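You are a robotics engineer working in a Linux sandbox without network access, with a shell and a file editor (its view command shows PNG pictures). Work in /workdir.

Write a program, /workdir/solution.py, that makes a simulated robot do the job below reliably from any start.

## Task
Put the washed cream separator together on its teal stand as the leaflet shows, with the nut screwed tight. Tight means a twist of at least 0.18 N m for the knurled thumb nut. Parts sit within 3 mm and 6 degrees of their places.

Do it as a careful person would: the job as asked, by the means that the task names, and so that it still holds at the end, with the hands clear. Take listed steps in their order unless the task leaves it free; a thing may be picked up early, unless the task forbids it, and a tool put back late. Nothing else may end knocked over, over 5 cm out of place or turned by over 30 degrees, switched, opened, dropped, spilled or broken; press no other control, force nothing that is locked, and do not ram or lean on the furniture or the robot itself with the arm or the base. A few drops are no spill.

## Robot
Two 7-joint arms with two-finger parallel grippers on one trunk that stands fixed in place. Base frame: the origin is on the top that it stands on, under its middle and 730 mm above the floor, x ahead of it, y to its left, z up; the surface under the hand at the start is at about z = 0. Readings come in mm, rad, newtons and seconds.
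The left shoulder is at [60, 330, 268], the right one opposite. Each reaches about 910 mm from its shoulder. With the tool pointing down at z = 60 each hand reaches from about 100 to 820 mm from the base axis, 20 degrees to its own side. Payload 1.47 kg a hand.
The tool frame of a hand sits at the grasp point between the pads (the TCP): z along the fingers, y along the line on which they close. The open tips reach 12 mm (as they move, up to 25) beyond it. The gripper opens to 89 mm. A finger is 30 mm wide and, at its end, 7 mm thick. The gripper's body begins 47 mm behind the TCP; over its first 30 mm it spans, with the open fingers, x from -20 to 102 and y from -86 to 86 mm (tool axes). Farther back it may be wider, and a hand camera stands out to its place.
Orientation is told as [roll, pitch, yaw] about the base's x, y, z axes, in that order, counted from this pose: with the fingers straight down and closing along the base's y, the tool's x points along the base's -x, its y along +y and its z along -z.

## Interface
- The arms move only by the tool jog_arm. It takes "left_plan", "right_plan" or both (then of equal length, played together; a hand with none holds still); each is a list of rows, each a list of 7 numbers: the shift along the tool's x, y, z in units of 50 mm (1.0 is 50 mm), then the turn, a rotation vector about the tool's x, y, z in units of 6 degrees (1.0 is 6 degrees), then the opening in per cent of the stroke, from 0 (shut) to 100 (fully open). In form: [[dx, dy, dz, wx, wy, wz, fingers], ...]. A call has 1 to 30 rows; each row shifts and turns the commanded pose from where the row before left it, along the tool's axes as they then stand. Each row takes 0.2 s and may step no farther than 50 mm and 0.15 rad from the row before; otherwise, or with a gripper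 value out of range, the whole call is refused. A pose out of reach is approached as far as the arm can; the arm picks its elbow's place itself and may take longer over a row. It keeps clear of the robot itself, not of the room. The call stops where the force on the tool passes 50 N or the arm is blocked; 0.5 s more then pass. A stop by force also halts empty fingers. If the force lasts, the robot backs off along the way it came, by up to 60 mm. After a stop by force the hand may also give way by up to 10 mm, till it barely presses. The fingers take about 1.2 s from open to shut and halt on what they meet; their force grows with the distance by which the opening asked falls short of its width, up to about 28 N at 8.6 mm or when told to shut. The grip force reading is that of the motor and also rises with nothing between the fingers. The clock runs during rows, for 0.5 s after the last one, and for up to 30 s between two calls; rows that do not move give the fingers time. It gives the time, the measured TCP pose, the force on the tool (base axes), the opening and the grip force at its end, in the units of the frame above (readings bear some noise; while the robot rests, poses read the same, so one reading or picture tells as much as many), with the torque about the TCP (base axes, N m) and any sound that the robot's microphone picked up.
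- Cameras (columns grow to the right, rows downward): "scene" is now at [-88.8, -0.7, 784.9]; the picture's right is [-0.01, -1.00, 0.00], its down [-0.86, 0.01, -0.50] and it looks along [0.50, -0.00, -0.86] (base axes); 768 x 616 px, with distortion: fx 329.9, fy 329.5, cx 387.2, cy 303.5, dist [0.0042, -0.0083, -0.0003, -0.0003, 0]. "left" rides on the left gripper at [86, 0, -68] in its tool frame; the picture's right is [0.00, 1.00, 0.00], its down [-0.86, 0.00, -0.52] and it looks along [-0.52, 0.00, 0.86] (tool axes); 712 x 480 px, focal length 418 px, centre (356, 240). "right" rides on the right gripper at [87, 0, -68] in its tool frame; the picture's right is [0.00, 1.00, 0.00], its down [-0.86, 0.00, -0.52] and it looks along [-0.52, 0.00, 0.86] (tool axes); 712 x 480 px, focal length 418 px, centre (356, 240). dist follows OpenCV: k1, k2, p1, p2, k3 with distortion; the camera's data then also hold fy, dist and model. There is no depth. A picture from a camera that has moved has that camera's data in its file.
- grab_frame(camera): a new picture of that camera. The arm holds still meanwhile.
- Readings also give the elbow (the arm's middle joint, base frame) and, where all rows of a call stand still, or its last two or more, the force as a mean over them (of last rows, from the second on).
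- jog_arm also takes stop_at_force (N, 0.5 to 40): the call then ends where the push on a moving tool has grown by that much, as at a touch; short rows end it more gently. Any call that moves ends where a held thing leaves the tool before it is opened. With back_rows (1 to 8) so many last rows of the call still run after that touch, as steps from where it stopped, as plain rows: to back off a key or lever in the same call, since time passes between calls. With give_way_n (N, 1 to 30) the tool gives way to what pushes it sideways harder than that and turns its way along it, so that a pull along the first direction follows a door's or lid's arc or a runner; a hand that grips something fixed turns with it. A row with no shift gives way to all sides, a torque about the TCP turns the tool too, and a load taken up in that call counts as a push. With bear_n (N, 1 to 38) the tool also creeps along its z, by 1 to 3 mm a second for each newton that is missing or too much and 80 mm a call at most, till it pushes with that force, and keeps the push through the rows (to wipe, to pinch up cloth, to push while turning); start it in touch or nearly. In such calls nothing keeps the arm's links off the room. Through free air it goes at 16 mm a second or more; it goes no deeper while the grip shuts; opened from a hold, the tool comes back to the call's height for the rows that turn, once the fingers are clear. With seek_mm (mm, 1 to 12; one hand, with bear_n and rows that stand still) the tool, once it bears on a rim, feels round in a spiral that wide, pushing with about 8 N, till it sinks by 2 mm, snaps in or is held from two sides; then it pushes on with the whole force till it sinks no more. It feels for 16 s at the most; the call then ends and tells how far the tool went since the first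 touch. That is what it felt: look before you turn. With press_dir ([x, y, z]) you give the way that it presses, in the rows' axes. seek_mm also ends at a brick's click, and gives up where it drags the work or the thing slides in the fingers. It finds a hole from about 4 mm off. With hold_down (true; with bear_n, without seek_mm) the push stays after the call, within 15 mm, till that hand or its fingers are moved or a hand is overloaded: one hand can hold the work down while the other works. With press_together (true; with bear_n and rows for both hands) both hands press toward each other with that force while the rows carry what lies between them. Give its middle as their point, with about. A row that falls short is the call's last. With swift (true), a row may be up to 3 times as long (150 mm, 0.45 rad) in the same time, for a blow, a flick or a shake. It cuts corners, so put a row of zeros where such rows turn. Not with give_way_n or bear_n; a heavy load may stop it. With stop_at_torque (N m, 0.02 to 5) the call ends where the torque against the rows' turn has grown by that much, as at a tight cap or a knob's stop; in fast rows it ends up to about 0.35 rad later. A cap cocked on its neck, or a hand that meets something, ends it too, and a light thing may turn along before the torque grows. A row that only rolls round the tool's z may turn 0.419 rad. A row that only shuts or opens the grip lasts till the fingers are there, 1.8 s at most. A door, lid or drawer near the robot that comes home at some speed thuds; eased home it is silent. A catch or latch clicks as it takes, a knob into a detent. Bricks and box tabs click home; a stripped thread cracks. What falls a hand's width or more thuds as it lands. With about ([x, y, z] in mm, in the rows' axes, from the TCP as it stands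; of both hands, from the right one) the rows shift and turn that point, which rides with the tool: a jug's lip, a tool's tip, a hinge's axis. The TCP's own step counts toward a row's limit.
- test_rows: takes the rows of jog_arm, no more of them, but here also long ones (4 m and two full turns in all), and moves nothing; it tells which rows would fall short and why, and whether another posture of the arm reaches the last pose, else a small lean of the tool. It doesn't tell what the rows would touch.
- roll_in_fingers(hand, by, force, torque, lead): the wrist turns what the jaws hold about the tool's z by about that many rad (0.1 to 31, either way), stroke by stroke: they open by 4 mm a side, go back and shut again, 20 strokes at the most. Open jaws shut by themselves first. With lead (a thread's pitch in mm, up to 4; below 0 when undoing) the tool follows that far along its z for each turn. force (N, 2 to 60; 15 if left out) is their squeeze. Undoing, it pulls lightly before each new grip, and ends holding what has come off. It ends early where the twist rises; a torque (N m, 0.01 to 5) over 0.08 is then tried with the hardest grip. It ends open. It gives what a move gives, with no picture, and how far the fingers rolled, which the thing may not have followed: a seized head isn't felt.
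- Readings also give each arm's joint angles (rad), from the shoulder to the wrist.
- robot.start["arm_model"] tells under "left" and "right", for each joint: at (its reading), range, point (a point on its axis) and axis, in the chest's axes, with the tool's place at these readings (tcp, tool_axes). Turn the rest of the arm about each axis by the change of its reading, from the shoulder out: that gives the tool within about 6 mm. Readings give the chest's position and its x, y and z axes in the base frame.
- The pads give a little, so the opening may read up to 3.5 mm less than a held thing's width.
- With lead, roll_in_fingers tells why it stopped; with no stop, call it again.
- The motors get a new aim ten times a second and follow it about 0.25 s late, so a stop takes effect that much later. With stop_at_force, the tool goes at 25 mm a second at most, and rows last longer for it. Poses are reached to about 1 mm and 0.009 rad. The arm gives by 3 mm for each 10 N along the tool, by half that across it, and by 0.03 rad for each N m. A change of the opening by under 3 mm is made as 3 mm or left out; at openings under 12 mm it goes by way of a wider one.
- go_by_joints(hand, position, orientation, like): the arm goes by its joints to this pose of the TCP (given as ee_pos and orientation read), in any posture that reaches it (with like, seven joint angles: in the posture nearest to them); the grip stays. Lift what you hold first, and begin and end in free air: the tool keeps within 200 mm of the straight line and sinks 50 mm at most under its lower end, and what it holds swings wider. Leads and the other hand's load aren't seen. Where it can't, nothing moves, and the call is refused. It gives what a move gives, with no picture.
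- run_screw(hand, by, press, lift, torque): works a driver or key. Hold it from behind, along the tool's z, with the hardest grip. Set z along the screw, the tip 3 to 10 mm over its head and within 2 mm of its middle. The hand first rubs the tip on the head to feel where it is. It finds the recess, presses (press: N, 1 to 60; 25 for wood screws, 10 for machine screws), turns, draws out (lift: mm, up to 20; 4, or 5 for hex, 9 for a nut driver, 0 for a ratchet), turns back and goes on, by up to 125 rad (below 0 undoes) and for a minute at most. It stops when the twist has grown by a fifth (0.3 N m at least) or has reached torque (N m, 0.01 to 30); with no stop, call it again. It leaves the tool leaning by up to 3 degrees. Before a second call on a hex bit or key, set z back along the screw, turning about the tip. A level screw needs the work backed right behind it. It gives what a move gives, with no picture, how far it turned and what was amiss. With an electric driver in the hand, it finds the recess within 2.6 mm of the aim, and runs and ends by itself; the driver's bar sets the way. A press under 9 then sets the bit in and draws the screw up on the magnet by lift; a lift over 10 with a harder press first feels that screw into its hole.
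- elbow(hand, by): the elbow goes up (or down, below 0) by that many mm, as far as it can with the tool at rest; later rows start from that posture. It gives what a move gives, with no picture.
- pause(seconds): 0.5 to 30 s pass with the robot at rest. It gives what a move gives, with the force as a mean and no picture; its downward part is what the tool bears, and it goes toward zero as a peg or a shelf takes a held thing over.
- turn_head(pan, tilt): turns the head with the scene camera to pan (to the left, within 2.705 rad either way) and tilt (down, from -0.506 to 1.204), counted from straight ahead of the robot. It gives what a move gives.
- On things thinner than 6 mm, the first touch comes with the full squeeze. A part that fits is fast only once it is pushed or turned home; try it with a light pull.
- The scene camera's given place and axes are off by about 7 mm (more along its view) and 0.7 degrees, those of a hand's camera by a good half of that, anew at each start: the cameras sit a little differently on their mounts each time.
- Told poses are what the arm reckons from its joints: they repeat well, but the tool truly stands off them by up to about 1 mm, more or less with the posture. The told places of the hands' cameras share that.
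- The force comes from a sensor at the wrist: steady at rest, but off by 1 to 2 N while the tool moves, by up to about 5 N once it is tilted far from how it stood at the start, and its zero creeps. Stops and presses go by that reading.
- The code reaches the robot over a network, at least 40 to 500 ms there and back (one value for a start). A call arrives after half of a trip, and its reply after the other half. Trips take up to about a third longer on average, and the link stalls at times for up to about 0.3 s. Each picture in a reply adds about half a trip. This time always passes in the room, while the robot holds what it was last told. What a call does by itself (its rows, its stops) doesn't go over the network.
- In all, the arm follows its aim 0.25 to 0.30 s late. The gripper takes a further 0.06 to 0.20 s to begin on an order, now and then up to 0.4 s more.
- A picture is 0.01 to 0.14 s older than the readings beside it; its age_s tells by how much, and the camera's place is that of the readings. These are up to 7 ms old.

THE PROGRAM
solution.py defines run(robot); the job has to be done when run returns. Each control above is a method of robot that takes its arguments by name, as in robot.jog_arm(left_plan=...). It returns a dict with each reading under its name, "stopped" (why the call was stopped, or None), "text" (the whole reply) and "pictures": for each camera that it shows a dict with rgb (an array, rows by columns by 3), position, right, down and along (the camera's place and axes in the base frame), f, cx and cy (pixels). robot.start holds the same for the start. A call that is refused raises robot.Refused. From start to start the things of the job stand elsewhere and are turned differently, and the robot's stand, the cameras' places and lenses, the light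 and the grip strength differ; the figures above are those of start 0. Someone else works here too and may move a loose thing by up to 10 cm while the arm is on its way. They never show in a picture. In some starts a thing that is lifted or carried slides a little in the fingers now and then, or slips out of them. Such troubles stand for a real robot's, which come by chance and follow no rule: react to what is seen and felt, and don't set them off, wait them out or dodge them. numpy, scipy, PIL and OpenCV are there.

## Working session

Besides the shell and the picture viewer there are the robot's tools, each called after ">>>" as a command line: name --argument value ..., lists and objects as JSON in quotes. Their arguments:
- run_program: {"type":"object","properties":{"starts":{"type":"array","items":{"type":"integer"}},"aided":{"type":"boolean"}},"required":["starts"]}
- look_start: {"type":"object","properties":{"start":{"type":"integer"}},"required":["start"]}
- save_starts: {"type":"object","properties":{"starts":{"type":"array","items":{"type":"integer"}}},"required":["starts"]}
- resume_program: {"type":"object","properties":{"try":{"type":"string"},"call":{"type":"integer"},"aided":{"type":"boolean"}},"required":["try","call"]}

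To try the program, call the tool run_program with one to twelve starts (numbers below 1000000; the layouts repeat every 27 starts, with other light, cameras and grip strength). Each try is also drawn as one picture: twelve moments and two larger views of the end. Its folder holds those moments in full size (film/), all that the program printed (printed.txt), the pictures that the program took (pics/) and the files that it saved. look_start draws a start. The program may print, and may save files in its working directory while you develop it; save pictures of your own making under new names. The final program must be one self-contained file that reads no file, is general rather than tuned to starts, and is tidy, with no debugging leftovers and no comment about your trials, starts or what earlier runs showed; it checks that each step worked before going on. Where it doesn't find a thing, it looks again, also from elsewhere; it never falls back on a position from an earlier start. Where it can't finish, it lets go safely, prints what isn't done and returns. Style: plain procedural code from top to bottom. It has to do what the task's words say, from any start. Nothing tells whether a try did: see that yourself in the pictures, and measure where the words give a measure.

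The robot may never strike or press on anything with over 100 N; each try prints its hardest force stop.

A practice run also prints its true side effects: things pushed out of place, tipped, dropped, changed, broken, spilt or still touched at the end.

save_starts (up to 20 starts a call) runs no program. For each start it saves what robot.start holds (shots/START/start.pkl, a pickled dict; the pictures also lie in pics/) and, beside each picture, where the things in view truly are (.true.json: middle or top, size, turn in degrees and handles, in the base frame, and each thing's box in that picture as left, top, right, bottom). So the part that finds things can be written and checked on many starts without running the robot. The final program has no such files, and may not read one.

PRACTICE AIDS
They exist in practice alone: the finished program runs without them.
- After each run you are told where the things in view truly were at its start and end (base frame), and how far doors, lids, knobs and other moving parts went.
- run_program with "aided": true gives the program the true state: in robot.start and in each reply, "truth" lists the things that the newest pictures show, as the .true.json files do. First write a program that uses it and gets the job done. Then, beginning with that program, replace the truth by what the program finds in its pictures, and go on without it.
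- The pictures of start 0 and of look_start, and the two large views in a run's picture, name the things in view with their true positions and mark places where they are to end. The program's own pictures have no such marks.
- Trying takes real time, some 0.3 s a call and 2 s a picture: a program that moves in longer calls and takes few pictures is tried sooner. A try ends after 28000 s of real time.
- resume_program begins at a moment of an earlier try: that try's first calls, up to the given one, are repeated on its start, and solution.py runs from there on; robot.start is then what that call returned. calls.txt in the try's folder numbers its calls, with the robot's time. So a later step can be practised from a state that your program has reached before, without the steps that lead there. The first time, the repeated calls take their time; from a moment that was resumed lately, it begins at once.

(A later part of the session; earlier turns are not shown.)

>>> run_program --starts '[5027,5028,5029,5030,5031,5032,5033,5034,5035,5036,5037,5038]'

```text
start 5027: the program ran to its end; ended at 1062 s after 508 calls; force stops 0; side effects: none; picture: runs/090_start5027/film.png
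truly, at the start (base frame, mm): separator stand middle [431.0, -61.0, 96.0], turned 135.0 degrees; rubber bowl seal middle [644.0, -60.0, 28.0], turned 135.0 degrees; milk distributor middle [706.0, -122.0, 35.0], turned 135.0 degrees; cone disc middle [768.0, -184.0, 36.0], turned 135.0 degrees; cone disc middle [831.0, -246.0, 36.0], turned 135.0 degrees; cone disc middle [570.0, -135.0, 36.0], turned 135.0 degrees; cone disc middle [632.0, -197.0, 36.0], turned 135.0 degrees; cone disc middle [694.0, -259.0, 36.0], turned 135.0 degrees; cone disc middle [496.0, -209.0, 36.0], turned 135.0 degrees; cone disc middle [558.0, -271.0, 36.0], turned 135.0 degrees; cone disc middle [620.0, -333.0, 36.0], turned 135.0 degrees; brass parting disc middle [683.0, -395.0, 44.0], turned 135.0 degrees; bowl hood middle [757.0, -321.0, 45.0], turned 135.0 degrees; skim milk pan middle [262.0, 30.0, 41.0], turned -45.0 degrees; cream pan middle [377.0, 128.0, 30.0], turned -25.0 degrees; float chamber middle [260.0, 320.0, 32.0], turned 135.0 degrees
truly, at the end (base frame, mm): separator stand middle [431.0, -61.0, 96.0], turned 135.0 degrees; skim milk pan middle [462.0, -67.0, 125.0], turned -10.0 degrees; cream pan middle [420.0, -34.0, 166.0], turned 115.0 degrees; float chamber middle [432.0, -62.0, 198.0], turned 136.0 degrees; milk tank middle [433.0, -62.0, 253.0], turned 135.0 degrees; tank stopper middle [423.0, -52.0, 268.0], turned 135.0 degrees; separator leaflet middle [400.0, -481.0, 133.0], turned 128.0 degrees
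The separator is together and the nut is tight.

start 5028: the program ran to its end; ended at 1112 s after 520 calls; force stops 0; side effects: none; picture: runs/090_start5028/film.png
truly, at the start (base frame, mm): separator stand middle [456.0, -94.0, 96.0], turned 134.0 degrees; rubber bowl seal middle [668.0, -98.0, 28.0], turned 134.0 degrees; milk distributor middle [729.0, -162.0, 35.0], turned 134.0 degrees; cone disc middle [790.0, -225.0, 36.0], turned 134.0 degrees; cone disc middle [851.0, -289.0, 36.0], turned 134.0 degrees; cone disc middle [592.0, -171.0, 36.0], turned 134.0 degrees; cone disc middle [653.0, -235.0, 36.0], turned 134.0 degrees; cone disc middle [714.0, -298.0, 36.0], turned 134.0 degrees; cone disc middle [516.0, -244.0, 36.0], turned 134.0 degrees; cone disc middle [577.0, -307.0, 36.0], turned 134.0 degrees; cone disc middle [638.0, -371.0, 36.0], turned 134.0 degrees; brass parting disc middle [699.0, -434.0, 44.0], turned 134.0 degrees; bowl hood middle [775.0, -362.0, 45.0], turned 134.0 degrees; skim milk pan middle [288.0, 1.0, 41.0], turned -46.0 degrees; cream pan middle [406.0, 96.0, 30.0], turned -26.0 degrees; float chamber middle [294.0, 291.0, 32.0], turned 134.0 degrees
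truly, at the end (base frame, mm): separator stand middle [456.0, -94.0, 96.0], turned 134.0 degrees; skim milk pan middle [485.0, -101.0, 125.0], turned -12.0 degrees; cream pan middle [444.0, -66.0, 166.0], turned 113.0 degrees; float chamber middle [456.0, -95.0, 198.0], turned 134.0 degrees; milk tank middle [456.0, -95.0, 253.0], turned 130.0 degrees; tank stopper middle [446.0, -85.0, 268.0], turned 136.0 degrees; separator leaflet middle [400.0, -531.0, 133.0], turned 141.0 degrees
Trying again: the hood is not in the fingers.
The separator is together and the nut is tight.

start 5029: the program ran to its end; ended at 1243 s after 537 calls; force stops 0; side effects: none; picture: runs/090_start5029/film.png
truly, at the start (base frame, mm): separator stand middle [424.0, -72.0, 96.0], turned 133.0 degrees; rubber bowl seal middle [636.0, -79.0, 28.0], turned 133.0 degrees; milk distributor middle [696.0, -143.0, 35.0], turned 133.0 degrees; cone disc middle [757.0, -207.0, 36.0], turned 133.0 degrees; cone disc middle [817.0, -272.0, 36.0], turned 133.0 degrees; cone disc middle [560.0, -150.0, 36.0], turned 133.0 degrees; cone disc middle [620.0, -215.0, 36.0], turned 133.0 degrees; cone disc middle [680.0, -279.0, 36.0], turned 133.0 degrees; cone disc middle [483.0, -222.0, 36.0], turned 133.0 degrees; cone disc middle [543.0, -286.0, 36.0], turned 133.0 degrees; cone disc middle [603.0, -351.0, 36.0], turned 133.0 degrees; brass parting disc middle [663.0, -415.0, 44.0], turned 133.0 degrees; bowl hood middle [740.0, -343.0, 45.0], turned 133.0 degrees; skim milk pan middle [258.0, 26.0, 41.0], turned -47.0 degrees; cream pan middle [377.0, 119.0, 30.0], turned -27.0 degrees; float chamber middle [268.0, 316.0, 32.0], turned 133.0 degrees
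truly, at the end (base frame, mm): separator stand middle [425.0, -72.0, 96.0], turned 133.0 degrees; skim milk pan middle [454.0, -78.0, 125.0], turned -12.0 degrees; cream pan middle [414.0, -44.0, 166.0], turned 112.0 degrees; float chamber middle [426.0, -72.0, 198.0], turned 133.0 degrees; milk tank middle [426.0, -72.0, 253.0], turned 134.0 degrees; tank stopper middle [416.0, -61.0, 268.0], turned 134.0 degrees; separator leaflet middle [380.0, -484.0, 133.0], turned 154.0 degrees
Trying again: the skim pan is not in the fingers.
The separator is together and the nut is tight.

start 5030: the program ran to its end; ended at 1170 s after 502 calls; force stops 0; side effects: none; picture: runs/090_start5030/film.png
truly, at the start (base frame, mm): separator stand middle [419.0, -61.0, 96.0], turned 134.0 degrees; rubber bowl seal middle [632.0, -67.0, 28.0], turned 134.0 degrees; milk distributor middle [692.0, -130.0, 35.0], turned 134.0 degrees; cone disc middle [753.0, -194.0, 36.0], turned 134.0 degrees; cone disc middle [813.0, -258.0, 36.0], turned 134.0 degrees; cone disc middle [555.0, -139.0, 36.0], turned 134.0 degrees; cone disc middle [616.0, -203.0, 36.0], turned 134.0 degrees; cone disc middle [677.0, -266.0, 36.0], turned 134.0 degrees; cone disc middle [479.0, -211.0, 36.0], turned 134.0 degrees; cone disc middle [540.0, -275.0, 36.0], turned 134.0 degrees; cone disc middle [600.0, -339.0, 36.0], turned 134.0 degrees; brass parting disc middle [661.0, -403.0, 44.0], turned 134.0 degrees; bowl hood middle [737.0, -330.0, 45.0], turned 134.0 degrees; skim milk pan middle [252.0, 35.0, 41.0], turned -46.0 degrees; cream pan middle [370.0, 129.0, 30.0], turned -26.0 degrees; float chamber middle [260.0, 325.0, 32.0], turned 134.0 degrees
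truly, at the end (base frame, mm): separator stand middle [420.0, -61.0, 96.0], turned 133.0 degrees; skim milk pan middle [449.0, -68.0, 125.0], turned -12.0 degrees; cream pan middle [408.0, -34.0, 166.0], turned 114.0 degrees; float chamber middle [420.0, -62.0, 198.0], turned 133.0 degrees; milk tank middle [420.0, -61.0, 253.0], turned 133.0 degrees; tank stopper middle [411.0, -51.0, 268.0], turned 134.0 degrees; separator leaflet middle [384.0, -494.0, 133.0], turned 124.0 degrees
The separator is together and the nut is tight.

start 5031: the program ran to its end; ended at 1263 s after 502 calls; force stops 0; side effects: none; picture: runs/090_start5031/film.png
truly, at the start (base frame, mm): separator stand middle [444.0, -75.0, 96.0], turned 136.0 degrees; rubber bowl seal middle [656.0, -72.0, 28.0], turned 136.0 degrees; milk distributor middle [719.0, -133.0, 35.0], turned 136.0 degrees; cone disc middle [782.0, -194.0, 36.0], turned 136.0 degrees; cone disc middle [846.0, -256.0, 36.0], turned 136.0 degrees; cone disc middle [583.0, -147.0, 36.0], turned 136.0 degrees; cone disc middle [646.0, -208.0, 36.0], turned 136.0 degrees; cone disc middle [709.0, -270.0, 36.0], turned 136.0 degrees; cone disc middle [510.0, -222.0, 36.0], turned 136.0 degrees; cone disc middle [573.0, -284.0, 36.0], turned 136.0 degrees; cone disc middle [636.0, -345.0, 36.0], turned 136.0 degrees; brass parting disc middle [699.0, -406.0, 44.0], turned 136.0 degrees; bowl hood middle [772.0, -331.0, 45.0], turned 136.0 degrees; skim milk pan middle [273.0, 14.0, 41.0], turned -44.0 degrees; cream pan middle [387.0, 113.0, 30.0], turned -24.0 degrees; float chamber middle [269.0, 304.0, 32.0], turned 136.0 degrees
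truly, at the end (base frame, mm): separator stand middle [444.0, -75.0, 96.0], turned 136.0 degrees; skim milk pan middle [475.0, -80.0, 125.0], turned -9.0 degrees; cream pan middle [431.0, -48.0, 166.0], turned 116.0 degrees; float chamber middle [445.0, -76.0, 198.0], turned 136.0 degrees; milk tank middle [445.0, -75.0, 253.0], turned 136.0 degrees; tank stopper middle [435.0, -66.0, 268.0], turned 135.0 degrees; separator leaflet middle [399.0, -520.0, 133.0], turned 126.0 degrees
The separator is together and the nut is tight.

start 5032: the program ran to its end; ended at 1334 s after 537 calls; force stops 0; side effects: none; picture: runs/090_start5032/film.png
truly, at the start (base frame, mm): separator stand middle [428.0, -51.0, 96.0], turned 135.0 degrees; rubber bowl seal middle [640.0, -50.0, 28.0], turned 135.0 degrees; milk distributor middle [702.0, -112.0, 35.0], turned 135.0 degrees; cone disc middle [765.0, -173.0, 36.0], turned 135.0 degrees; cone disc middle [828.0, -235.0, 36.0], turned 135.0 degrees; cone disc middle [566.0, -125.0, 36.0], turned 135.0 degrees; cone disc middle [629.0, -186.0, 36.0], turned 135.0 degrees; cone disc middle [691.0, -248.0, 36.0], turned 135.0 degrees; cone disc middle [492.0, -199.0, 36.0], turned 135.0 degrees; cone disc middle [555.0, -261.0, 36.0], turned 135.0 degrees; cone disc middle [618.0, -323.0, 36.0], turned 135.0 degrees; brass parting disc middle [680.0, -385.0, 44.0], turned 135.0 degrees; bowl hood middle [754.0, -310.0, 45.0], turned 135.0 degrees; skim milk pan middle [257.0, 39.0, 41.0], turned -45.0 degrees; cream pan middle [372.0, 137.0, 30.0], turned -25.0 degrees; float chamber middle [255.0, 329.0, 32.0], turned 135.0 degrees
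truly, at the end (base frame, mm): separator stand middle [428.0, -52.0, 96.0], turned 136.0 degrees; skim milk pan middle [458.0, -57.0, 125.0], turned -10.0 degrees; cream pan middle [415.0, -25.0, 166.0], turned 115.0 degrees; float chamber middle [428.0, -52.0, 198.0], turned 136.0 degrees; milk tank middle [427.0, -52.0, 253.0], turned 120.0 degrees; tank stopper middle [417.0, -42.0, 268.0], turned 136.0 degrees; separator leaflet middle [458.0, -548.0, 133.0], turned 133.0 degrees
Trying again: the tank is not in the fingers.
The separator is together and the nut is tight.

start 5033: the program ran to its end; ended at 1102 s after 523 calls; force stops 0; side effects: none; picture: runs/090_start5033/film.png
truly, at the start (base frame, mm): separator stand middle [456.0, -80.0, 96.0], turned 135.0 degrees; rubber bowl seal middle [669.0, -81.0, 28.0], turned 135.0 degrees; milk distributor middle [730.0, -144.0, 35.0], turned 135.0 degrees; cone disc middle [792.0, -206.0, 36.0], turned 135.0 degrees; cone disc middle [854.0, -269.0, 36.0], turned 135.0 degrees; cone disc middle [594.0, -155.0, 36.0], turned 135.0 degrees; cone disc middle [656.0, -217.0, 36.0], turned 135.0 degrees; cone disc middle [718.0, -280.0, 36.0], turned 135.0 degrees; cone disc middle [519.0, -229.0, 36.0], turned 135.0 degrees; cone disc middle [581.0, -291.0, 36.0], turned 135.0 degrees; cone disc middle [643.0, -354.0, 36.0], turned 135.0 degrees; brass parting disc middle [705.0, -416.0, 44.0], turned 135.0 degrees; bowl hood middle [780.0, -342.0, 45.0], turned 135.0 degrees; skim milk pan middle [287.0, 13.0, 41.0], turned -45.0 degrees; cream pan middle [403.0, 109.0, 30.0], turned -25.0 degrees; float chamber middle [289.0, 303.0, 32.0], turned 135.0 degrees
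truly, at the end (base frame, mm): separator stand middle [456.0, -80.0, 96.0], turned 135.0 degrees; skim milk pan middle [485.0, -86.0, 125.0], turned -11.0 degrees; cream pan middle [444.0, -53.0, 166.0], turned 114.0 degrees; float chamber middle [456.0, -80.0, 198.0], turned 134.0 degrees; milk tank middle [457.0, -80.0, 253.0], turned 140.0 degrees; tank stopper middle [447.0, -70.0, 268.0], turned 136.0 degrees; separator leaflet middle [385.0, -508.0, 133.0], turned 152.0 degrees
Trying again: the tank is not in the fingers.
The separator is together and the nut is tight.

start 5034: the program ran to its end; ended at 1139 s after 513 calls; force stops 0; side effects: none; picture: runs/090_start5034/film.png
truly, at the start (base frame, mm): separator stand middle [452.0, -91.0, 96.0], turned 135.0 degrees; rubber bowl seal middle [664.0, -93.0, 28.0], turned 135.0 degrees; milk distributor middle [726.0, -156.0, 35.0], turned 135.0 degrees; cone disc middle [787.0, -218.0, 36.0], turned 135.0 degrees; cone disc middle [849.0, -281.0, 36.0], turned 135.0 degrees; cone disc middle [589.0, -167.0, 36.0], turned 135.0 degrees; cone disc middle [651.0, -229.0, 36.0], turned 135.0 degrees; cone disc middle [713.0, -292.0, 36.0], turned 135.0 degrees; cone disc middle [514.0, -240.0, 36.0], turned 135.0 degrees; cone disc middle [576.0, -303.0, 36.0], turned 135.0 degrees; cone disc middle [638.0, -366.0, 36.0], turned 135.0 degrees; brass parting disc middle [699.0, -428.0, 44.0], turned 135.0 degrees; bowl hood middle [774.0, -355.0, 45.0], turned 135.0 degrees; skim milk pan middle [283.0, 2.0, 41.0], turned -45.0 degrees; cream pan middle [399.0, 98.0, 30.0], turned -25.0 degrees; float chamber middle [285.0, 292.0, 32.0], turned 135.0 degrees
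truly, at the end (base frame, mm): separator stand middle [452.0, -91.0, 96.0], turned 135.0 degrees; skim milk pan middle [482.0, -97.0, 125.0], turned -11.0 degrees; cream pan middle [440.0, -64.0, 166.0], turned 114.0 degrees; float chamber middle [452.0, -91.0, 198.0], turned 135.0 degrees; milk tank middle [452.0, -91.0, 253.0], turned 134.0 degrees; tank stopper middle [442.0, -81.0, 268.0], turned 134.0 degrees; separator leaflet middle [369.0, -503.0, 133.0], turned 145.0 degrees
Trying again: the distributor is not in the fingers.
The separator is together and the nut is tight.

start 5035: the program ran to its end; ended at 1292 s after 522 calls; force stops 0; side effects: none; picture: runs/090_start5035/film.png
truly, at the start (base frame, mm): separator stand middle [425.0, -69.0, 96.0], turned 133.0 degrees; rubber bowl seal middle [637.0, -78.0, 28.0], turned 133.0 degrees; milk distributor middle [696.0, -142.0, 35.0], turned 133.0 degrees; cone disc middle [756.0, -207.0, 36.0], turned 133.0 degrees; cone disc middle [815.0, -272.0, 36.0], turned 133.0 degrees; cone disc middle [560.0, -149.0, 36.0], turned 133.0 degrees; cone disc middle [619.0, -213.0, 36.0], turned 133.0 degrees; cone disc middle [679.0, -278.0, 36.0], turned 133.0 degrees; cone disc middle [482.0, -220.0, 36.0], turned 133.0 degrees; cone disc middle [542.0, -285.0, 36.0], turned 133.0 degrees; cone disc middle [601.0, -349.0, 36.0], turned 133.0 degrees; brass parting disc middle [661.0, -414.0, 44.0], turned 133.0 degrees; bowl hood middle [738.0, -343.0, 45.0], turned 133.0 degrees; skim milk pan middle [259.0, 30.0, 41.0], turned -47.0 degrees; cream pan middle [379.0, 122.0, 30.0], turned -27.0 degrees; float chamber middle [272.0, 320.0, 32.0], turned 133.0 degrees
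truly, at the end (base frame, mm): separator stand middle [425.0, -69.0, 96.0], turned 133.0 degrees; skim milk pan middle [455.0, -76.0, 125.0], turned -12.0 degrees; cream pan middle [414.0, -42.0, 166.0], turned 112.0 degrees; float chamber middle [425.0, -69.0, 198.0], turned 133.0 degrees; milk tank middle [425.0, -69.0, 253.0], turned 133.0 degrees; tank stopper middle [416.0, -59.0, 268.0], turned 133.0 degrees; separator leaflet middle [418.0, -514.0, 133.0], turned 125.0 degrees
Trying again: the distributor is not in the fingers.
The separator is together and the nut is tight.

start 5036: the program ran to its end; ended at 1372 s after 531 calls; force stops 0; side effects: none; picture: runs/090_start5036/film.png
truly, at the start (base frame, mm): separator stand middle [459.0, -94.0, 96.0], turned 136.0 degrees; rubber bowl seal middle [671.0, -92.0, 28.0], turned 136.0 degrees; milk distributor middle [734.0, -153.0, 35.0], turned 136.0 degrees; cone disc middle [797.0, -214.0, 36.0], turned 136.0 degrees; cone disc middle [860.0, -276.0, 36.0], turned 136.0 degrees; cone disc middle [598.0, -167.0, 36.0], turned 136.0 degrees; cone disc middle [661.0, -228.0, 36.0], turned 136.0 degrees; cone disc middle [724.0, -290.0, 36.0], turned 136.0 degrees; cone disc middle [524.0, -242.0, 36.0], turned 136.0 degrees; cone disc middle [588.0, -303.0, 36.0], turned 136.0 degrees; cone disc middle [651.0, -365.0, 36.0], turned 136.0 degrees; brass parting disc middle [714.0, -426.0, 44.0], turned 136.0 degrees; bowl hood middle [787.0, -351.0, 45.0], turned 136.0 degrees; skim milk pan middle [288.0, -5.0, 41.0], turned -44.0 degrees; cream pan middle [402.0, 94.0, 30.0], turned -24.0 degrees; float chamber middle [284.0, 285.0, 32.0], turned 136.0 degrees
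truly, at the end (base frame, mm): separator stand middle [459.0, -93.0, 96.0], turned 136.0 degrees; skim milk pan middle [489.0, -99.0, 125.0], turned -9.0 degrees; cream pan middle [446.0, -66.0, 166.0], turned 115.0 degrees; float chamber middle [459.0, -94.0, 198.0], turned 135.0 degrees; milk tank middle [460.0, -93.0, 253.0], turned 135.0 degrees; tank stopper middle [450.0, -84.0, 268.0], turned 136.0 degrees; separator leaflet middle [454.0, -489.0, 133.0], turned 141.0 degrees
The separator is together and the nut is tight.

start 5037: the program ran to its end; ended at 1306 s after 549 calls; force stops 0; side effects: none; picture: runs/090_start5037/film.png
truly, at the start (base frame, mm): separator stand middle [466.0, -107.0, 96.0], turned 136.0 degrees; rubber bowl seal middle [678.0, -102.0, 28.0], turned 136.0 degrees; milk distributor middle [742.0, -163.0, 35.0], turned 136.0 degrees; cone disc middle [805.0, -224.0, 36.0], turned 136.0 degrees; cone disc middle [869.0, -285.0, 36.0], turned 136.0 degrees; cone disc middle [605.0, -178.0, 36.0], turned 136.0 degrees; cone disc middle [669.0, -239.0, 36.0], turned 136.0 degrees; cone disc middle [733.0, -300.0, 36.0], turned 136.0 degrees; cone disc middle [533.0, -254.0, 36.0], turned 136.0 degrees; cone disc middle [596.0, -315.0, 36.0], turned 136.0 degrees; cone disc middle [660.0, -376.0, 36.0], turned 136.0 degrees; brass parting disc middle [724.0, -436.0, 44.0], turned 136.0 degrees; bowl hood middle [796.0, -361.0, 45.0], turned 136.0 degrees; skim milk pan middle [294.0, -19.0, 41.0], turned -44.0 degrees; cream pan middle [408.0, 81.0, 30.0], turned -24.0 degrees; float chamber middle [288.0, 271.0, 32.0], turned 136.0 degrees
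truly, at the end (base frame, mm): separator stand middle [467.0, -107.0, 96.0], turned 136.0 degrees; skim milk pan middle [497.0, -112.0, 125.0], turned -9.0 degrees; cream pan middle [454.0, -81.0, 166.0], turned 116.0 degrees; float chamber middle [467.0, -107.0, 198.0], turned 136.0 degrees; milk tank middle [467.0, -107.0, 253.0], turned 136.0 degrees; tank stopper middle [457.0, -97.0, 268.0], turned 136.0 degrees; separator leaflet middle [476.0, -508.0, 133.0], turned 144.0 degrees
The separator is together and the nut is tight.

start 5038: the program ran to its end; ended at 1247 s after 523 calls; force stops 0; side effects: none; picture: runs/090_start5038/film.png
truly, at the start (base frame, mm): separator stand middle [457.0, -101.0, 96.0], turned 134.0 degrees; rubber bowl seal middle [669.0, -106.0, 28.0], turned 134.0 degrees; milk distributor middle [730.0, -170.0, 35.0], turned 134.0 degrees; cone disc middle [791.0, -233.0, 36.0], turned 134.0 degrees; cone disc middle [851.0, -297.0, 36.0], turned 134.0 degrees; cone disc middle [593.0, -179.0, 36.0], turned 134.0 degrees; cone disc middle [654.0, -242.0, 36.0], turned 134.0 degrees; cone disc middle [715.0, -306.0, 36.0], turned 134.0 degrees; cone disc middle [517.0, -251.0, 36.0], turned 134.0 degrees; cone disc middle [578.0, -315.0, 36.0], turned 134.0 degrees; cone disc middle [639.0, -378.0, 36.0], turned 134.0 degrees; brass parting disc middle [699.0, -442.0, 44.0], turned 134.0 degrees; bowl hood middle [775.0, -370.0, 45.0], turned 134.0 degrees; skim milk pan middle [290.0, -5.0, 41.0], turned -46.0 degrees; cream pan middle [408.0, 89.0, 30.0], turned -26.0 degrees; float chamber middle [297.0, 285.0, 32.0], turned 134.0 degrees
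truly, at the end (base frame, mm): separator stand middle [457.0, -101.0, 96.0], turned 134.0 degrees; skim milk pan middle [487.0, -107.0, 125.0], turned -12.0 degrees; cream pan middle [445.0, -74.0, 166.0], turned 113.0 degrees; float chamber middle [457.0, -101.0, 198.0], turned 134.0 degrees; milk tank middle [457.0, -101.0, 253.0], turned 131.0 degrees; tank stopper middle [447.0, -91.0, 268.0], turned 134.0 degrees; separator leaflet middle [400.0, -519.0, 133.0], turned 146.0 degrees
Trying again: the fingers did not get to the skim pan.
The separator is together and the nut is tight.
```

```bash
cd /workdir; cmp solution.py dev/final_090.py && echo same; wc -l solution.py; ls runs | tail -14; ls runs/090_start5038; cat runs/090_start5038/printed.txt | tail -40; grep -n -E "open\(|np\.save|imwrite|pickle|truth|start[0-9]|trial" solution.py | head
```

```text
same
1430 solution.py
089_start5005
089_start5009
090_start5027
090_start5028
090_start5029
090_start5030
090_start5031
090_start5032
090_start5033
090_start5034
090_start5035
090_start5036
090_start5037
090_start5038
calls.txt
film
film.png
pics
printed.txt
solution.py
Trying again: the fingers did not get to the skim pan.
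The separator is together and the nut is tight.
386:    def misses(trial, pairs):
388:            ((project(view, placed(nudged(pose, trial[:6], pivot), points), trial[6:]) - pixels) * normals.conj()).real
395:        slopes = np.array([misses(trial, pairs) - miss for trial in values + 0.01 * np.eye(12)[free]]) / 0.01
1125:        trial = seated[0] + shift, seated[1]
1126:        glide(hand, raised(trial, 25), step=4)
1127:        if feel(hand, raised(trial, 8), step=2):
1128:            return trial
1129:        glide(hand, raised(trial, 25), step=4)
```

```bash
cd /workdir; for d in runs/090_*; do echo "== $d"; cat $d/printed.txt | tail -8; done
```

```text
== runs/090_start5027
The separator is together and the nut is tight.
== runs/090_start5028
Trying again: the hood is not in the fingers.
The separator is together and the nut is tight.
== runs/090_start5029
Trying again: the skim pan is not in the fingers.
The separator is together and the nut is tight.
== runs/090_start5030
The separator is together and the nut is tight.
== runs/090_start5031
The separator is together and the nut is tight.
== runs/090_start5032
Trying again: the tank is not in the fingers.
The separator is together and the nut is tight.
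== runs/090_start5033
Trying again: the tank is not in the fingers.
The separator is together and the nut is tight.
== runs/090_start5034
Trying again: the distributor is not in the fingers.
The separator is together and the nut is tight.
== runs/090_start5035
Trying again: the distributor is not in the fingers.
The separator is together and the nut is tight.
== runs/090_start5036
The separator is together and the nut is tight.
== runs/090_start5037
The separator is together and the nut is tight.
== runs/090_start5038
Trying again: the fingers did not get to the skim pan.
The separator is together and the nut is tight.
```

View /workdir/runs/090_start5038/film.png

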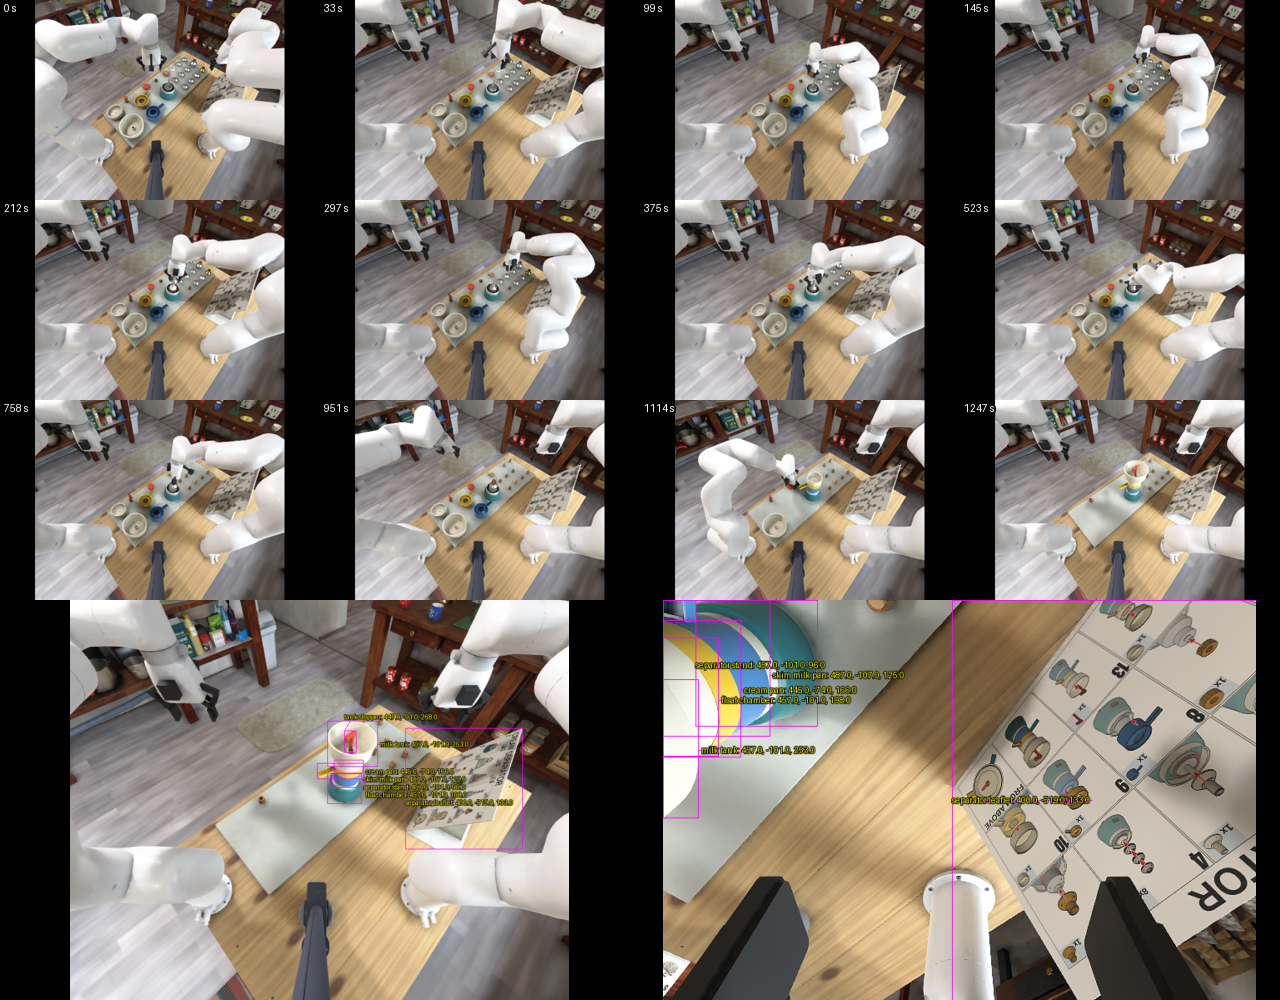

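View /workdir/runs/090_start5032/film.png

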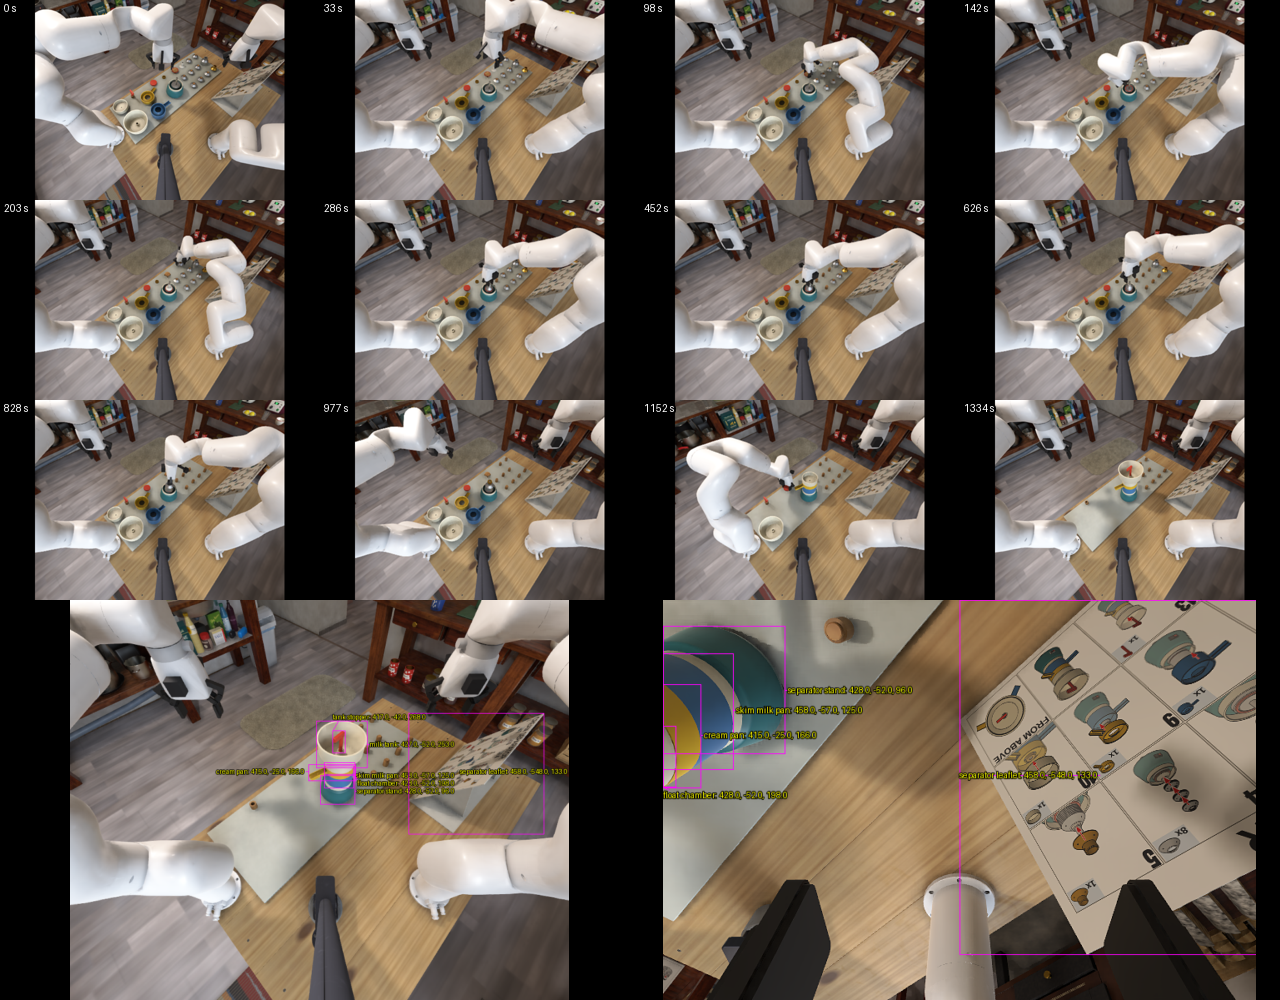

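```bash
cd /workdir; for s in 5028 5029 5032 5033 5034 5035 5038; do echo "== $s"; wc -l runs/090_start$s/calls.txt; grep -n -i -E "thud|left the|leav|slip|blocked|short" runs/090_start$s/calls.txt | cut -c1-260 | head -5; done; head -3 runs/090_start5038/calls.txt | cut -c1-300; grep -n -B12 -A6 "did not get to" solution.py; grep -n -B6 -A2 "not in the fingers" solution.py
```

```text
== 5028
520 runs/090_start5028/calls.txt
== 5029
537 runs/090_start5029/calls.txt
== 5032
537 runs/090_start5032/calls.txt
== 5033
523 runs/090_start5033/calls.txt
== 5034
513 runs/090_start5034/calls.txt
== 5035
522 runs/090_start5035/calls.txt
== 5038
523 runs/090_start5038/calls.txt
1 1.4 s jog_arm
2 5.2 s go_by_joints
3 6.4 s jog_arm
909-def holds(hand):
910-    return state["fingers"][hand] == 0 and abs(opening(hand) - state["width"]) < 4
911-
912-
913-def check_hold(hand, name):
914-    if not holds(hand):
915-        raise RuntimeError(f"the {name} is not in the fingers")
916-
917-
918-def check_reached(hand, name, grip, within=4):
919-    if np.linalg.norm(tool_pose(hand)[0] - grip[0]) > within:
920-        state["balked"].append(grip)
921:        raise RuntimeError(f"the fingers did not get to the {name}")
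922-
923-
924-def close_on(hand, name, pose, grip, width, wide):
925-    """Takes the open fingers to a grip and closes them. Gives the part's pose in the tool's frame."""
926-    state["width"], state["taken at"] = width, None
927-    set_fingers(hand, wide)
909-def holds(hand):
910-    return state["fingers"][hand] == 0 and abs(opening(hand) - state["width"]) < 4
911-
912-
913-def check_hold(hand, name):
914-    if not holds(hand):
915:        raise RuntimeError(f"the {name} is not in the fingers")
916-
917-
```

```bash
cd /workdir; sed -n 900,1010p solution.py; sed -n 1340,1430p solution.py
```

```text
        stray = max(apart(places.T, backed(tool, 250)[0]).min() - 70, 0)
        strain = overreach(hand, tool) + max(abs(wrist_twist(hand, tool)) - 100, 0)
        merit = min(room, 8) - stray - strain - 0.03 * apart(spot + 80 * ahead, np.median(places, 0))
        landings.append((merit, tool, spot))
    return min(landings, key=by_score)[1:]


# ---------------------------------------------------------------- taking parts

def holds(hand):
    return state["fingers"][hand] == 0 and abs(opening(hand) - state["width"]) < 4


def check_hold(hand, name):
    if not holds(hand):
        raise RuntimeError(f"the {name} is not in the fingers")


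def check_reached(hand, name, grip, within=4):
    if np.linalg.norm(tool_pose(hand)[0] - grip[0]) > within:
        state["balked"].append(grip)
        raise RuntimeError(f"the fingers did not get to the {name}")


def close_on(hand, name, pose, grip, width, wide):
    """Takes the open fingers to a grip and closes them. Gives the part's pose in the tool's frame."""
    state["width"], state["taken at"] = width, None
    set_fingers(hand, wide)
    if abs(wrist_twist(hand, grip) - wrist_twist(hand, state["aim"][hand])) > 40:
        travel(hand, backed(grip, 60), stack_top() + 45)
    glide(hand, backed(grip, 60), step=20)
    check_reached(hand, name, grip, 75)
    floor = pose[0][2] if name == "seal" and tilt_of(pose) < 3 else min(pose[0][2], BOARD)
    tips_open, tips_shut = [placed(grip, hand_points(gap))[:, 2].min() - floor for gap in (wide, width)]
    if tips_shut < 1:
        grip = raised(grip, -tips_shut)
        feel(hand, raised(grip, 4))
        feel(hand, raised(grip, -6), step=1, force=2)
        glide(hand, raised(state["aim"][hand], tips_open - tips_shut - 0.5))
    elif not feel(hand, grip):
        glide(hand, backed(state["aim"][hand], 1.5))
    check_reached(hand, name, grip)
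    set_fingers(hand, 0)
    check_hold(hand, name)
    hold = chained(inverse(tool_pose(hand)), pose)
    hold[0][1] = chained(inverse(grip), pose)[0][1]
    return hold


def take_hold(hand, name, pose):
    return close_on(hand, name, pose, choose_grip(hand, name, pose), PARTS[name]["width"], PARTS[name]["wide"])


def lift(hand, name, way):
    spot, axes = state["taken at"] = state["aim"][hand]
    glide(hand, (spot + way, axes), step=6)
    check_hold(hand, name)


def let_go(hand, name):
    set_fingers(hand, max(opening(hand), PARTS[name]["width"]) + (5 if name == "float" else 9))
    glide(hand, raised(state["aim"][hand], 25), step=8)


def shift_seal(hand, way):
    """Takes the seal along a short way of tool poses with a mere touch of both fingers, so that it stays round."""
    set_fingers(hand, 68)
    if not feel(hand, way[0]):
        glide(hand, raised(state["aim"][hand], 2))
    check_reached(hand, "seal", way[0])
    for width in np.arange(57.7, 55.5, -0.4):
        set_fingers(hand, 63)
        set_fingers(hand, width)
        if state["readings"][hand + "_grasp_force"] > 1:
            break
    glide(hand, *way[1:])
    set_fingers(hand, 68)
    glide(hand, raised(way[-1], 75))


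def unpeg_seal(hand, pose):
    """Lifts the seal off its peg and lays it on the board. Gives its pose there."""
    crosses = [(pose[0], turn(angle * UP)) for angle in range(0, 90, 2)]
    cross = best_match([look(hand)], [("cross", 0)], crosses, among=[("peg", 0), ("seal", 0)])[1]
    ring = 30 * toward(np.arange(0, 360, 20)) + at_height(pose[0], BOARD)
    yaw = max(bearing(cross[1][:, 0]) + np.arange(45, 360, 90),
              key=lambda way: min(clearance(ring + 65 * toward(way)), 5)
              - 0.05 * apart(pose[0] + 65 * toward(way), shoulder(hand)))
    axes = pointing_along(hand, pose[0], yaw)
    way = [(at_height(pose[0] + out * toward(yaw), level), axes)
           for out, level in ((0, 35), (0, 47), (32, 50), (65, 48), (65, 35))]
    travel(hand, raised(way[0], 60), 130)
    shift_seal(hand, way)
    view = look(hand)
    score, flat = best_match([view], [("seal", 0)], [(at_height(way[-1][0], BOARD), np.eye(3))], grid(1, 25, 25, 0))
    if score < 0.5:
        raise RuntimeError("the seal did not land flat on the board")
    return refined([view], [("seal", 0)], flat, LEVEL)


def lay_seal_flat(hand, pose):
    """Moves a seal that leans on something to a free spot close by, where it settles flat for a proper grip."""
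    ring = rims([("seal", 0)])
    spot = max(at_height(pose[0], BOARD) + grid(5, 70, 70, 0), key=lambda spot: min(clearance(spot + ring), 12)
               - 0.03 * apart(spot, pose[0]) - 0.02 * apart(spot, state["stand"][0]))
    landed = raised((spot, pose[1]), 2 - (ring @ pose[1][2]).min())
    landing = chained(landed, inverse(close_on(hand, "seal", pose, choose_grip(hand, "seal", pose), 6.5, 20)))
    glide(hand, backed(state["aim"][hand], 35), raised(landing, 35), step=8)
    feel(hand, landing, force=2)
    let_go(hand, "seal")
    state["seen"].append(("seal", (spot, np.eye(3))))
        put_in_place(hand, "seal", height, hold)


def reseat(hand, name, height, pose):
    """Grips a part that sits badly, eases it up, straightens it and lowers it again."""
    if name == "nut":
        raise LookupError("the nut does not sit right")
    seated = chained(seat_pose(name, height), inverse(take_hold(hand, name, pose)))
    feel(hand, (at_height(seated[0], max(tool_pose(hand)[0][2], seated[0][2]) + 3), seated[1]), step=1, force=5)
    lower(hand, name, height, seated)
    let_go(hand, name)


# ---------------------------------------------------------------- the job

def install(hand, name, height):
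    """Fetches a part and puts it on. A missing part may have slipped onto the stand."""
    pose = locate(hand, name)
    if not pose:
        if inspect(hand, name, height):
            return
        raise LookupError(f"the {name} was not found")
    if name in LYING and tilt_of(pose) > 60:
        set_upright(hand, name, pose)
        raise RuntimeError(f"the {name} lay on its side and had to be set up first")
    if name == "seal" and tilt_of(pose) > 3:
        lay_seal_flat(hand, pose)
        raise RuntimeError("the seal leant on something and had to be laid flat first")
    if name == "disc" and pose[0][2] < BOARD + 4:
        hook_disc_on(hand, pose)
        return
    put_in_place(hand, name, height, take_up(hand, name, pose))


def fit_part(hand, name, height):
    """Does one step of the leaflet, and goes on with it till the part is seen to sit right."""
    pose = None
    for _ in range(7):
        try:
            if not pose:
                install(hand, name, height)
            elif is_tipped_tap(name, pose):
                stand_tap_up(hand, pose)
            elif name == "seal":
                reseat_seal(hand, height, pose)
            else:
                reseat(hand, name, height, pose)
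        except RuntimeError as mishap:
            print(f"Trying again: {mishap}.")
            put_back(hand, name)
            if not pose:
                continue
        if name == "float chamber":
            for pan in ("skim pan", "cream pan"):
                true_spout(hand, pan, dict(STEPS)[pan])
        pose = inspect(hand, name, height)
        if pose and sits_right(name, height, pose):
            return
    raise LookupError(f"the {name} could not be made to sit right")


def assemble():
    while state["steps"]:
        name, height = state["steps"][0]
        hand = PARTS[name]["hand"]
        if not state["mount"][hand].any():
            park("left")
            park("right")
            if hand == "right":
                spot_stand()
            calibrate(hand)
            if hand == "left":
                read_switch(hand)
        fit_part(hand, name, height)
        state["stack"].append(state["steps"].pop(0))


def run(robot):
    state.update(robot=robot, readings=dict(robot.start), arms=robot.start["arm_model"], seen=[], pegs=[],
                 balked=[], stack=list(STAND), steps=list(STEPS), fingers={"left": 100, "right": 100},
                 mount={camera: np.zeros(6) for camera in ("left", "right", "scene")})
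    state["aim"] = {hand: tool_pose(hand) for hand in ("left", "right")}
    try:
        assemble()
        print("The separator is together and the nut is tight.")
    except (LookupError, robot.Refused) as trouble:
        names = [name for name, _ in state["steps"]]
        print(f"Stopped: {trouble}. Not done: {', '.join(names)}.")
        put_back(PARTS[names[0]]["hand"], names[0])
    for hand in ("left", "right"):
        park(hand)
```

```bash
cd /workdir; for s in 5027 5028 5029 5032 5033 5034 5035 5038; do echo "== $s"; ls runs/090_start$s/pics | grep png | tr '\n' ' ' | sed 's/.png//g; s/_right/r/g; s/_left/l/g; s/_scene/s/g'; echo; done
```

```text
== 5027
000l 000r 000s 007s 009r 012r 014r 017r 019r 021r 024r 026r 028r 031r 035r 036r 050r 061r 073r 077r 088r 099r 102r 113r 130r 140r 156r 166r 182r 192r 208r 217r 233r 243r 258r 267r 283r 292r 307r 317r 326r 329r 339r 348r 351r 361r 378r 383l 385l 387l 389l 391l 393l 395l 397l 399l 402l 404l 407l 417l 426l 429l 438l 448l 451l 460l 469l 471l 473l 477l 486l 495l 498l 507l 517l 520l 529l 545l 556l 
== 5028
000l 000r 000s 006s 008r 011r 013r 016r 018r 020r 023r 025r 027r 030r 034r 035r 051r 063r 075r 078r 089r 100r 103r 113r 130r 140r 156r 166r 182r 192r 208r 217r 233r 242r 258r 267r 282r 292r 307r 316r 326r 329r 340r 342r 344r 348r 357r 367r 370r 379r 397r 402l 404l 406l 408l 410l 412l 414l 416l 418l 420l 422l 426l 435l 444l 447l 457l 466l 469l 478l 488l 490l 492l 495l 504l 513l 516l 526l 535l 538l 547l 557l 568l 
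== 5029
000l 000r 000s 008s 010r 013r 015r 018r 020r 023r 026r 028r 031r 033r 037r 038r 052r 063r 076r 080r 091r 102r 105r 116r 132r 142r 158r 168r 184r 194r 210r 219r 235r 245r 260r 270r 285r 294r 309r 319r 328r 332r 341r 351r 354r 363r 381r 386l 388l 390l 392l 394l 396l 398l 400l 403l 405l 407l 410l 424l 426l 428l 431l 435l 440l 444l 456l 466l 469l 478l 487l 490l 500l 509l 511l 513l 516l 525l 535l 538l 547l 556l 559l 569l 579l 589l 
== 5032
000l 000r 000s 008s 010r 013r 015r 018r 020r 023r 026r 028r 031r 033r 037r 038r 054r 070r 082r 086r 097r 107r 111r 121r 138r 148r 164r 174r 190r 200r 215r 225r 243r 253r 268r 277r 292r 294r 296r 300r 309r 324r 334r 343r 346r 356r 368r 371r 380r 398r 403l 405l 407l 409l 411l 413l 415l 417l 419l 422l 424l 427l 436l 446l 449l 458l 467l 471l 480l 489l 491l 493l 496l 506l 515l 518l 531l 533l 535l 539l 548l 557l 560l 570l 580l 590l 
== 5033
000l 000r 000s 006s 008r 011r 013r 016r 018r 020r 023r 025r 027r 030r 034r 035r 051r 067r 079r 082r 093r 103r 107r 118r 134r 145r 161r 171r 187r 197r 212r 222r 237r 247r 262r 272r 287r 297r 312r 321r 331r 334r 343r 353r 356r 365r 383r 388l 390l 392l 394l 396l 398l 400l 402l 404l 406l 409l 412l 421l 431l 434l 443l 452l 456l 465l 474l 476l 478l 481l 491l 500l 503l 513l 515l 517l 521l 530l 539l 542l 551l 562l 572l 
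== 5034
000l 000r 000s 007s 009r 012r 014r 017r 019r 022r 024r 027r 029r 031r 035r 036r 052r 064r 076r 080r 092r 094r 096r 100r 110r 120r 124r 134r 150r 160r 178r 188r 204r 213r 229r 238r 253r 263r 278r 288r 303r 312r 327r 337r 346r 349r 359r 368r 371r 381r 398r 403l 405l 407l 409l 411l 413l 415l 417l 419l 421l 424l 427l 436l 446l 449l 458l 467l 470l 480l 489l 491l 493l 496l 505l 515l 518l 527l 536l 539l 549l 559l 
== 5035
000l 000r 000s 008s 010r 013r 015r 018r 020r 023r 026r 028r 031r 033r 037r 038r 053r 068r 080r 084r 096r 098r 100r 104r 114r 124r 128r 138r 154r 164r 180r 190r 205r 215r 231r 240r 256r 265r 280r 290r 305r 314r 329r 339r 348r 351r 361r 370r 373r 383r 400r 405l 407l 409l 411l 413l 415l 417l 419l 421l 424l 426l 429l 439l 448l 451l 460l 470l 473l 482l 491l 493l 495l 498l 508l 517l 520l 529l 539l 542l 551l 561l 572l 
== 5038
000l 000r 000s 008s 010r 013r 015r 018r 020r 023r 026r 028r 031r 033r 037r 038r 054r 066r 078r 081r 092r 106r 109r 120r 136r 147r 163r 173r 188r 198r 214r 223r 239r 248r 263r 273r 288r 298r 313r 322r 332r 335r 345r 354r 357r 367r 384r 389l 391l 393l 395l 397l 399l 401l 403l 406l 408l 410l 413l 424l 426l 428l 431l 440l 450l 453l 462l 472l 475l 484l 493l 495l 497l 500l 510l 519l 522l 531l 541l 544l 553l 563l 574l 
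```

```bash
cd /workdir; python3 - <<'E'
from PIL import Image, ImageDraw
sets={5028:['329_right','340_right','348_right'],5029:['410_left','424_left','444_left'],5032:['518_left','531_left','539_left'],5033:['503_left','513_left','521_left'],5034:['080_right','092_right','100_right'],5035:['084_right','096_right','104_right'],5038:['413_left','424_left','431_left']}
W,H=474,320
for n,keys in enumerate(([5028,5029,5032,5033],[5034,5035,5038])):
    im=Image.new('RGB',(3*W,len(keys)*H))
    for r,s in enumerate(keys):
        for c,p in enumerate(sets[s]):
            a=Image.open(f'runs/090_start{s}/pics/{p}.png').convert('RGB').resize((W,H))
            ImageDraw.Draw(a).text((4,4),f'{s} {p}',fill=(255,0,0))
            im.paste(a,(c*W,r*H))
    im.save(f'/tmp/retries{n}.png')
E
sed -n 372,400p runs/090_start5038/calls.txt
```

```text
372 946.9 s jog_arm
373 948.7 s go_by_joints
374 950.8 s jog_arm
375 951.1 s grab_frame
376 953.2 s go_by_joints
377 953.5 s grab_frame
378 955.4 s go_by_joints
379 955.7 s grab_frame
380 982.2 s go_by_joints
381 983.6 s jog_arm
382 983.9 s grab_frame
383 986.4 s jog_arm
384 988.1 s jog_arm
385 992.1 s jog_arm
386 993.8 s jog_arm
387 995.8 s jog_arm
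388 997.4 s jog_arm
389 999.4 s go_by_joints
390 1000.7 s jog_arm
391 1001.0 s grab_frame
392 1002.5 s jog_arm
393 1009.3 s jog_arm
394 1011.2 s jog_arm
395 1012.5 s jog_arm
396 1014.1 s jog_arm
397 1015.3 s jog_arm
398 1016.7 s go_by_joints
399 1018.7 s jog_arm
400 1019.1 s grab_frame
```

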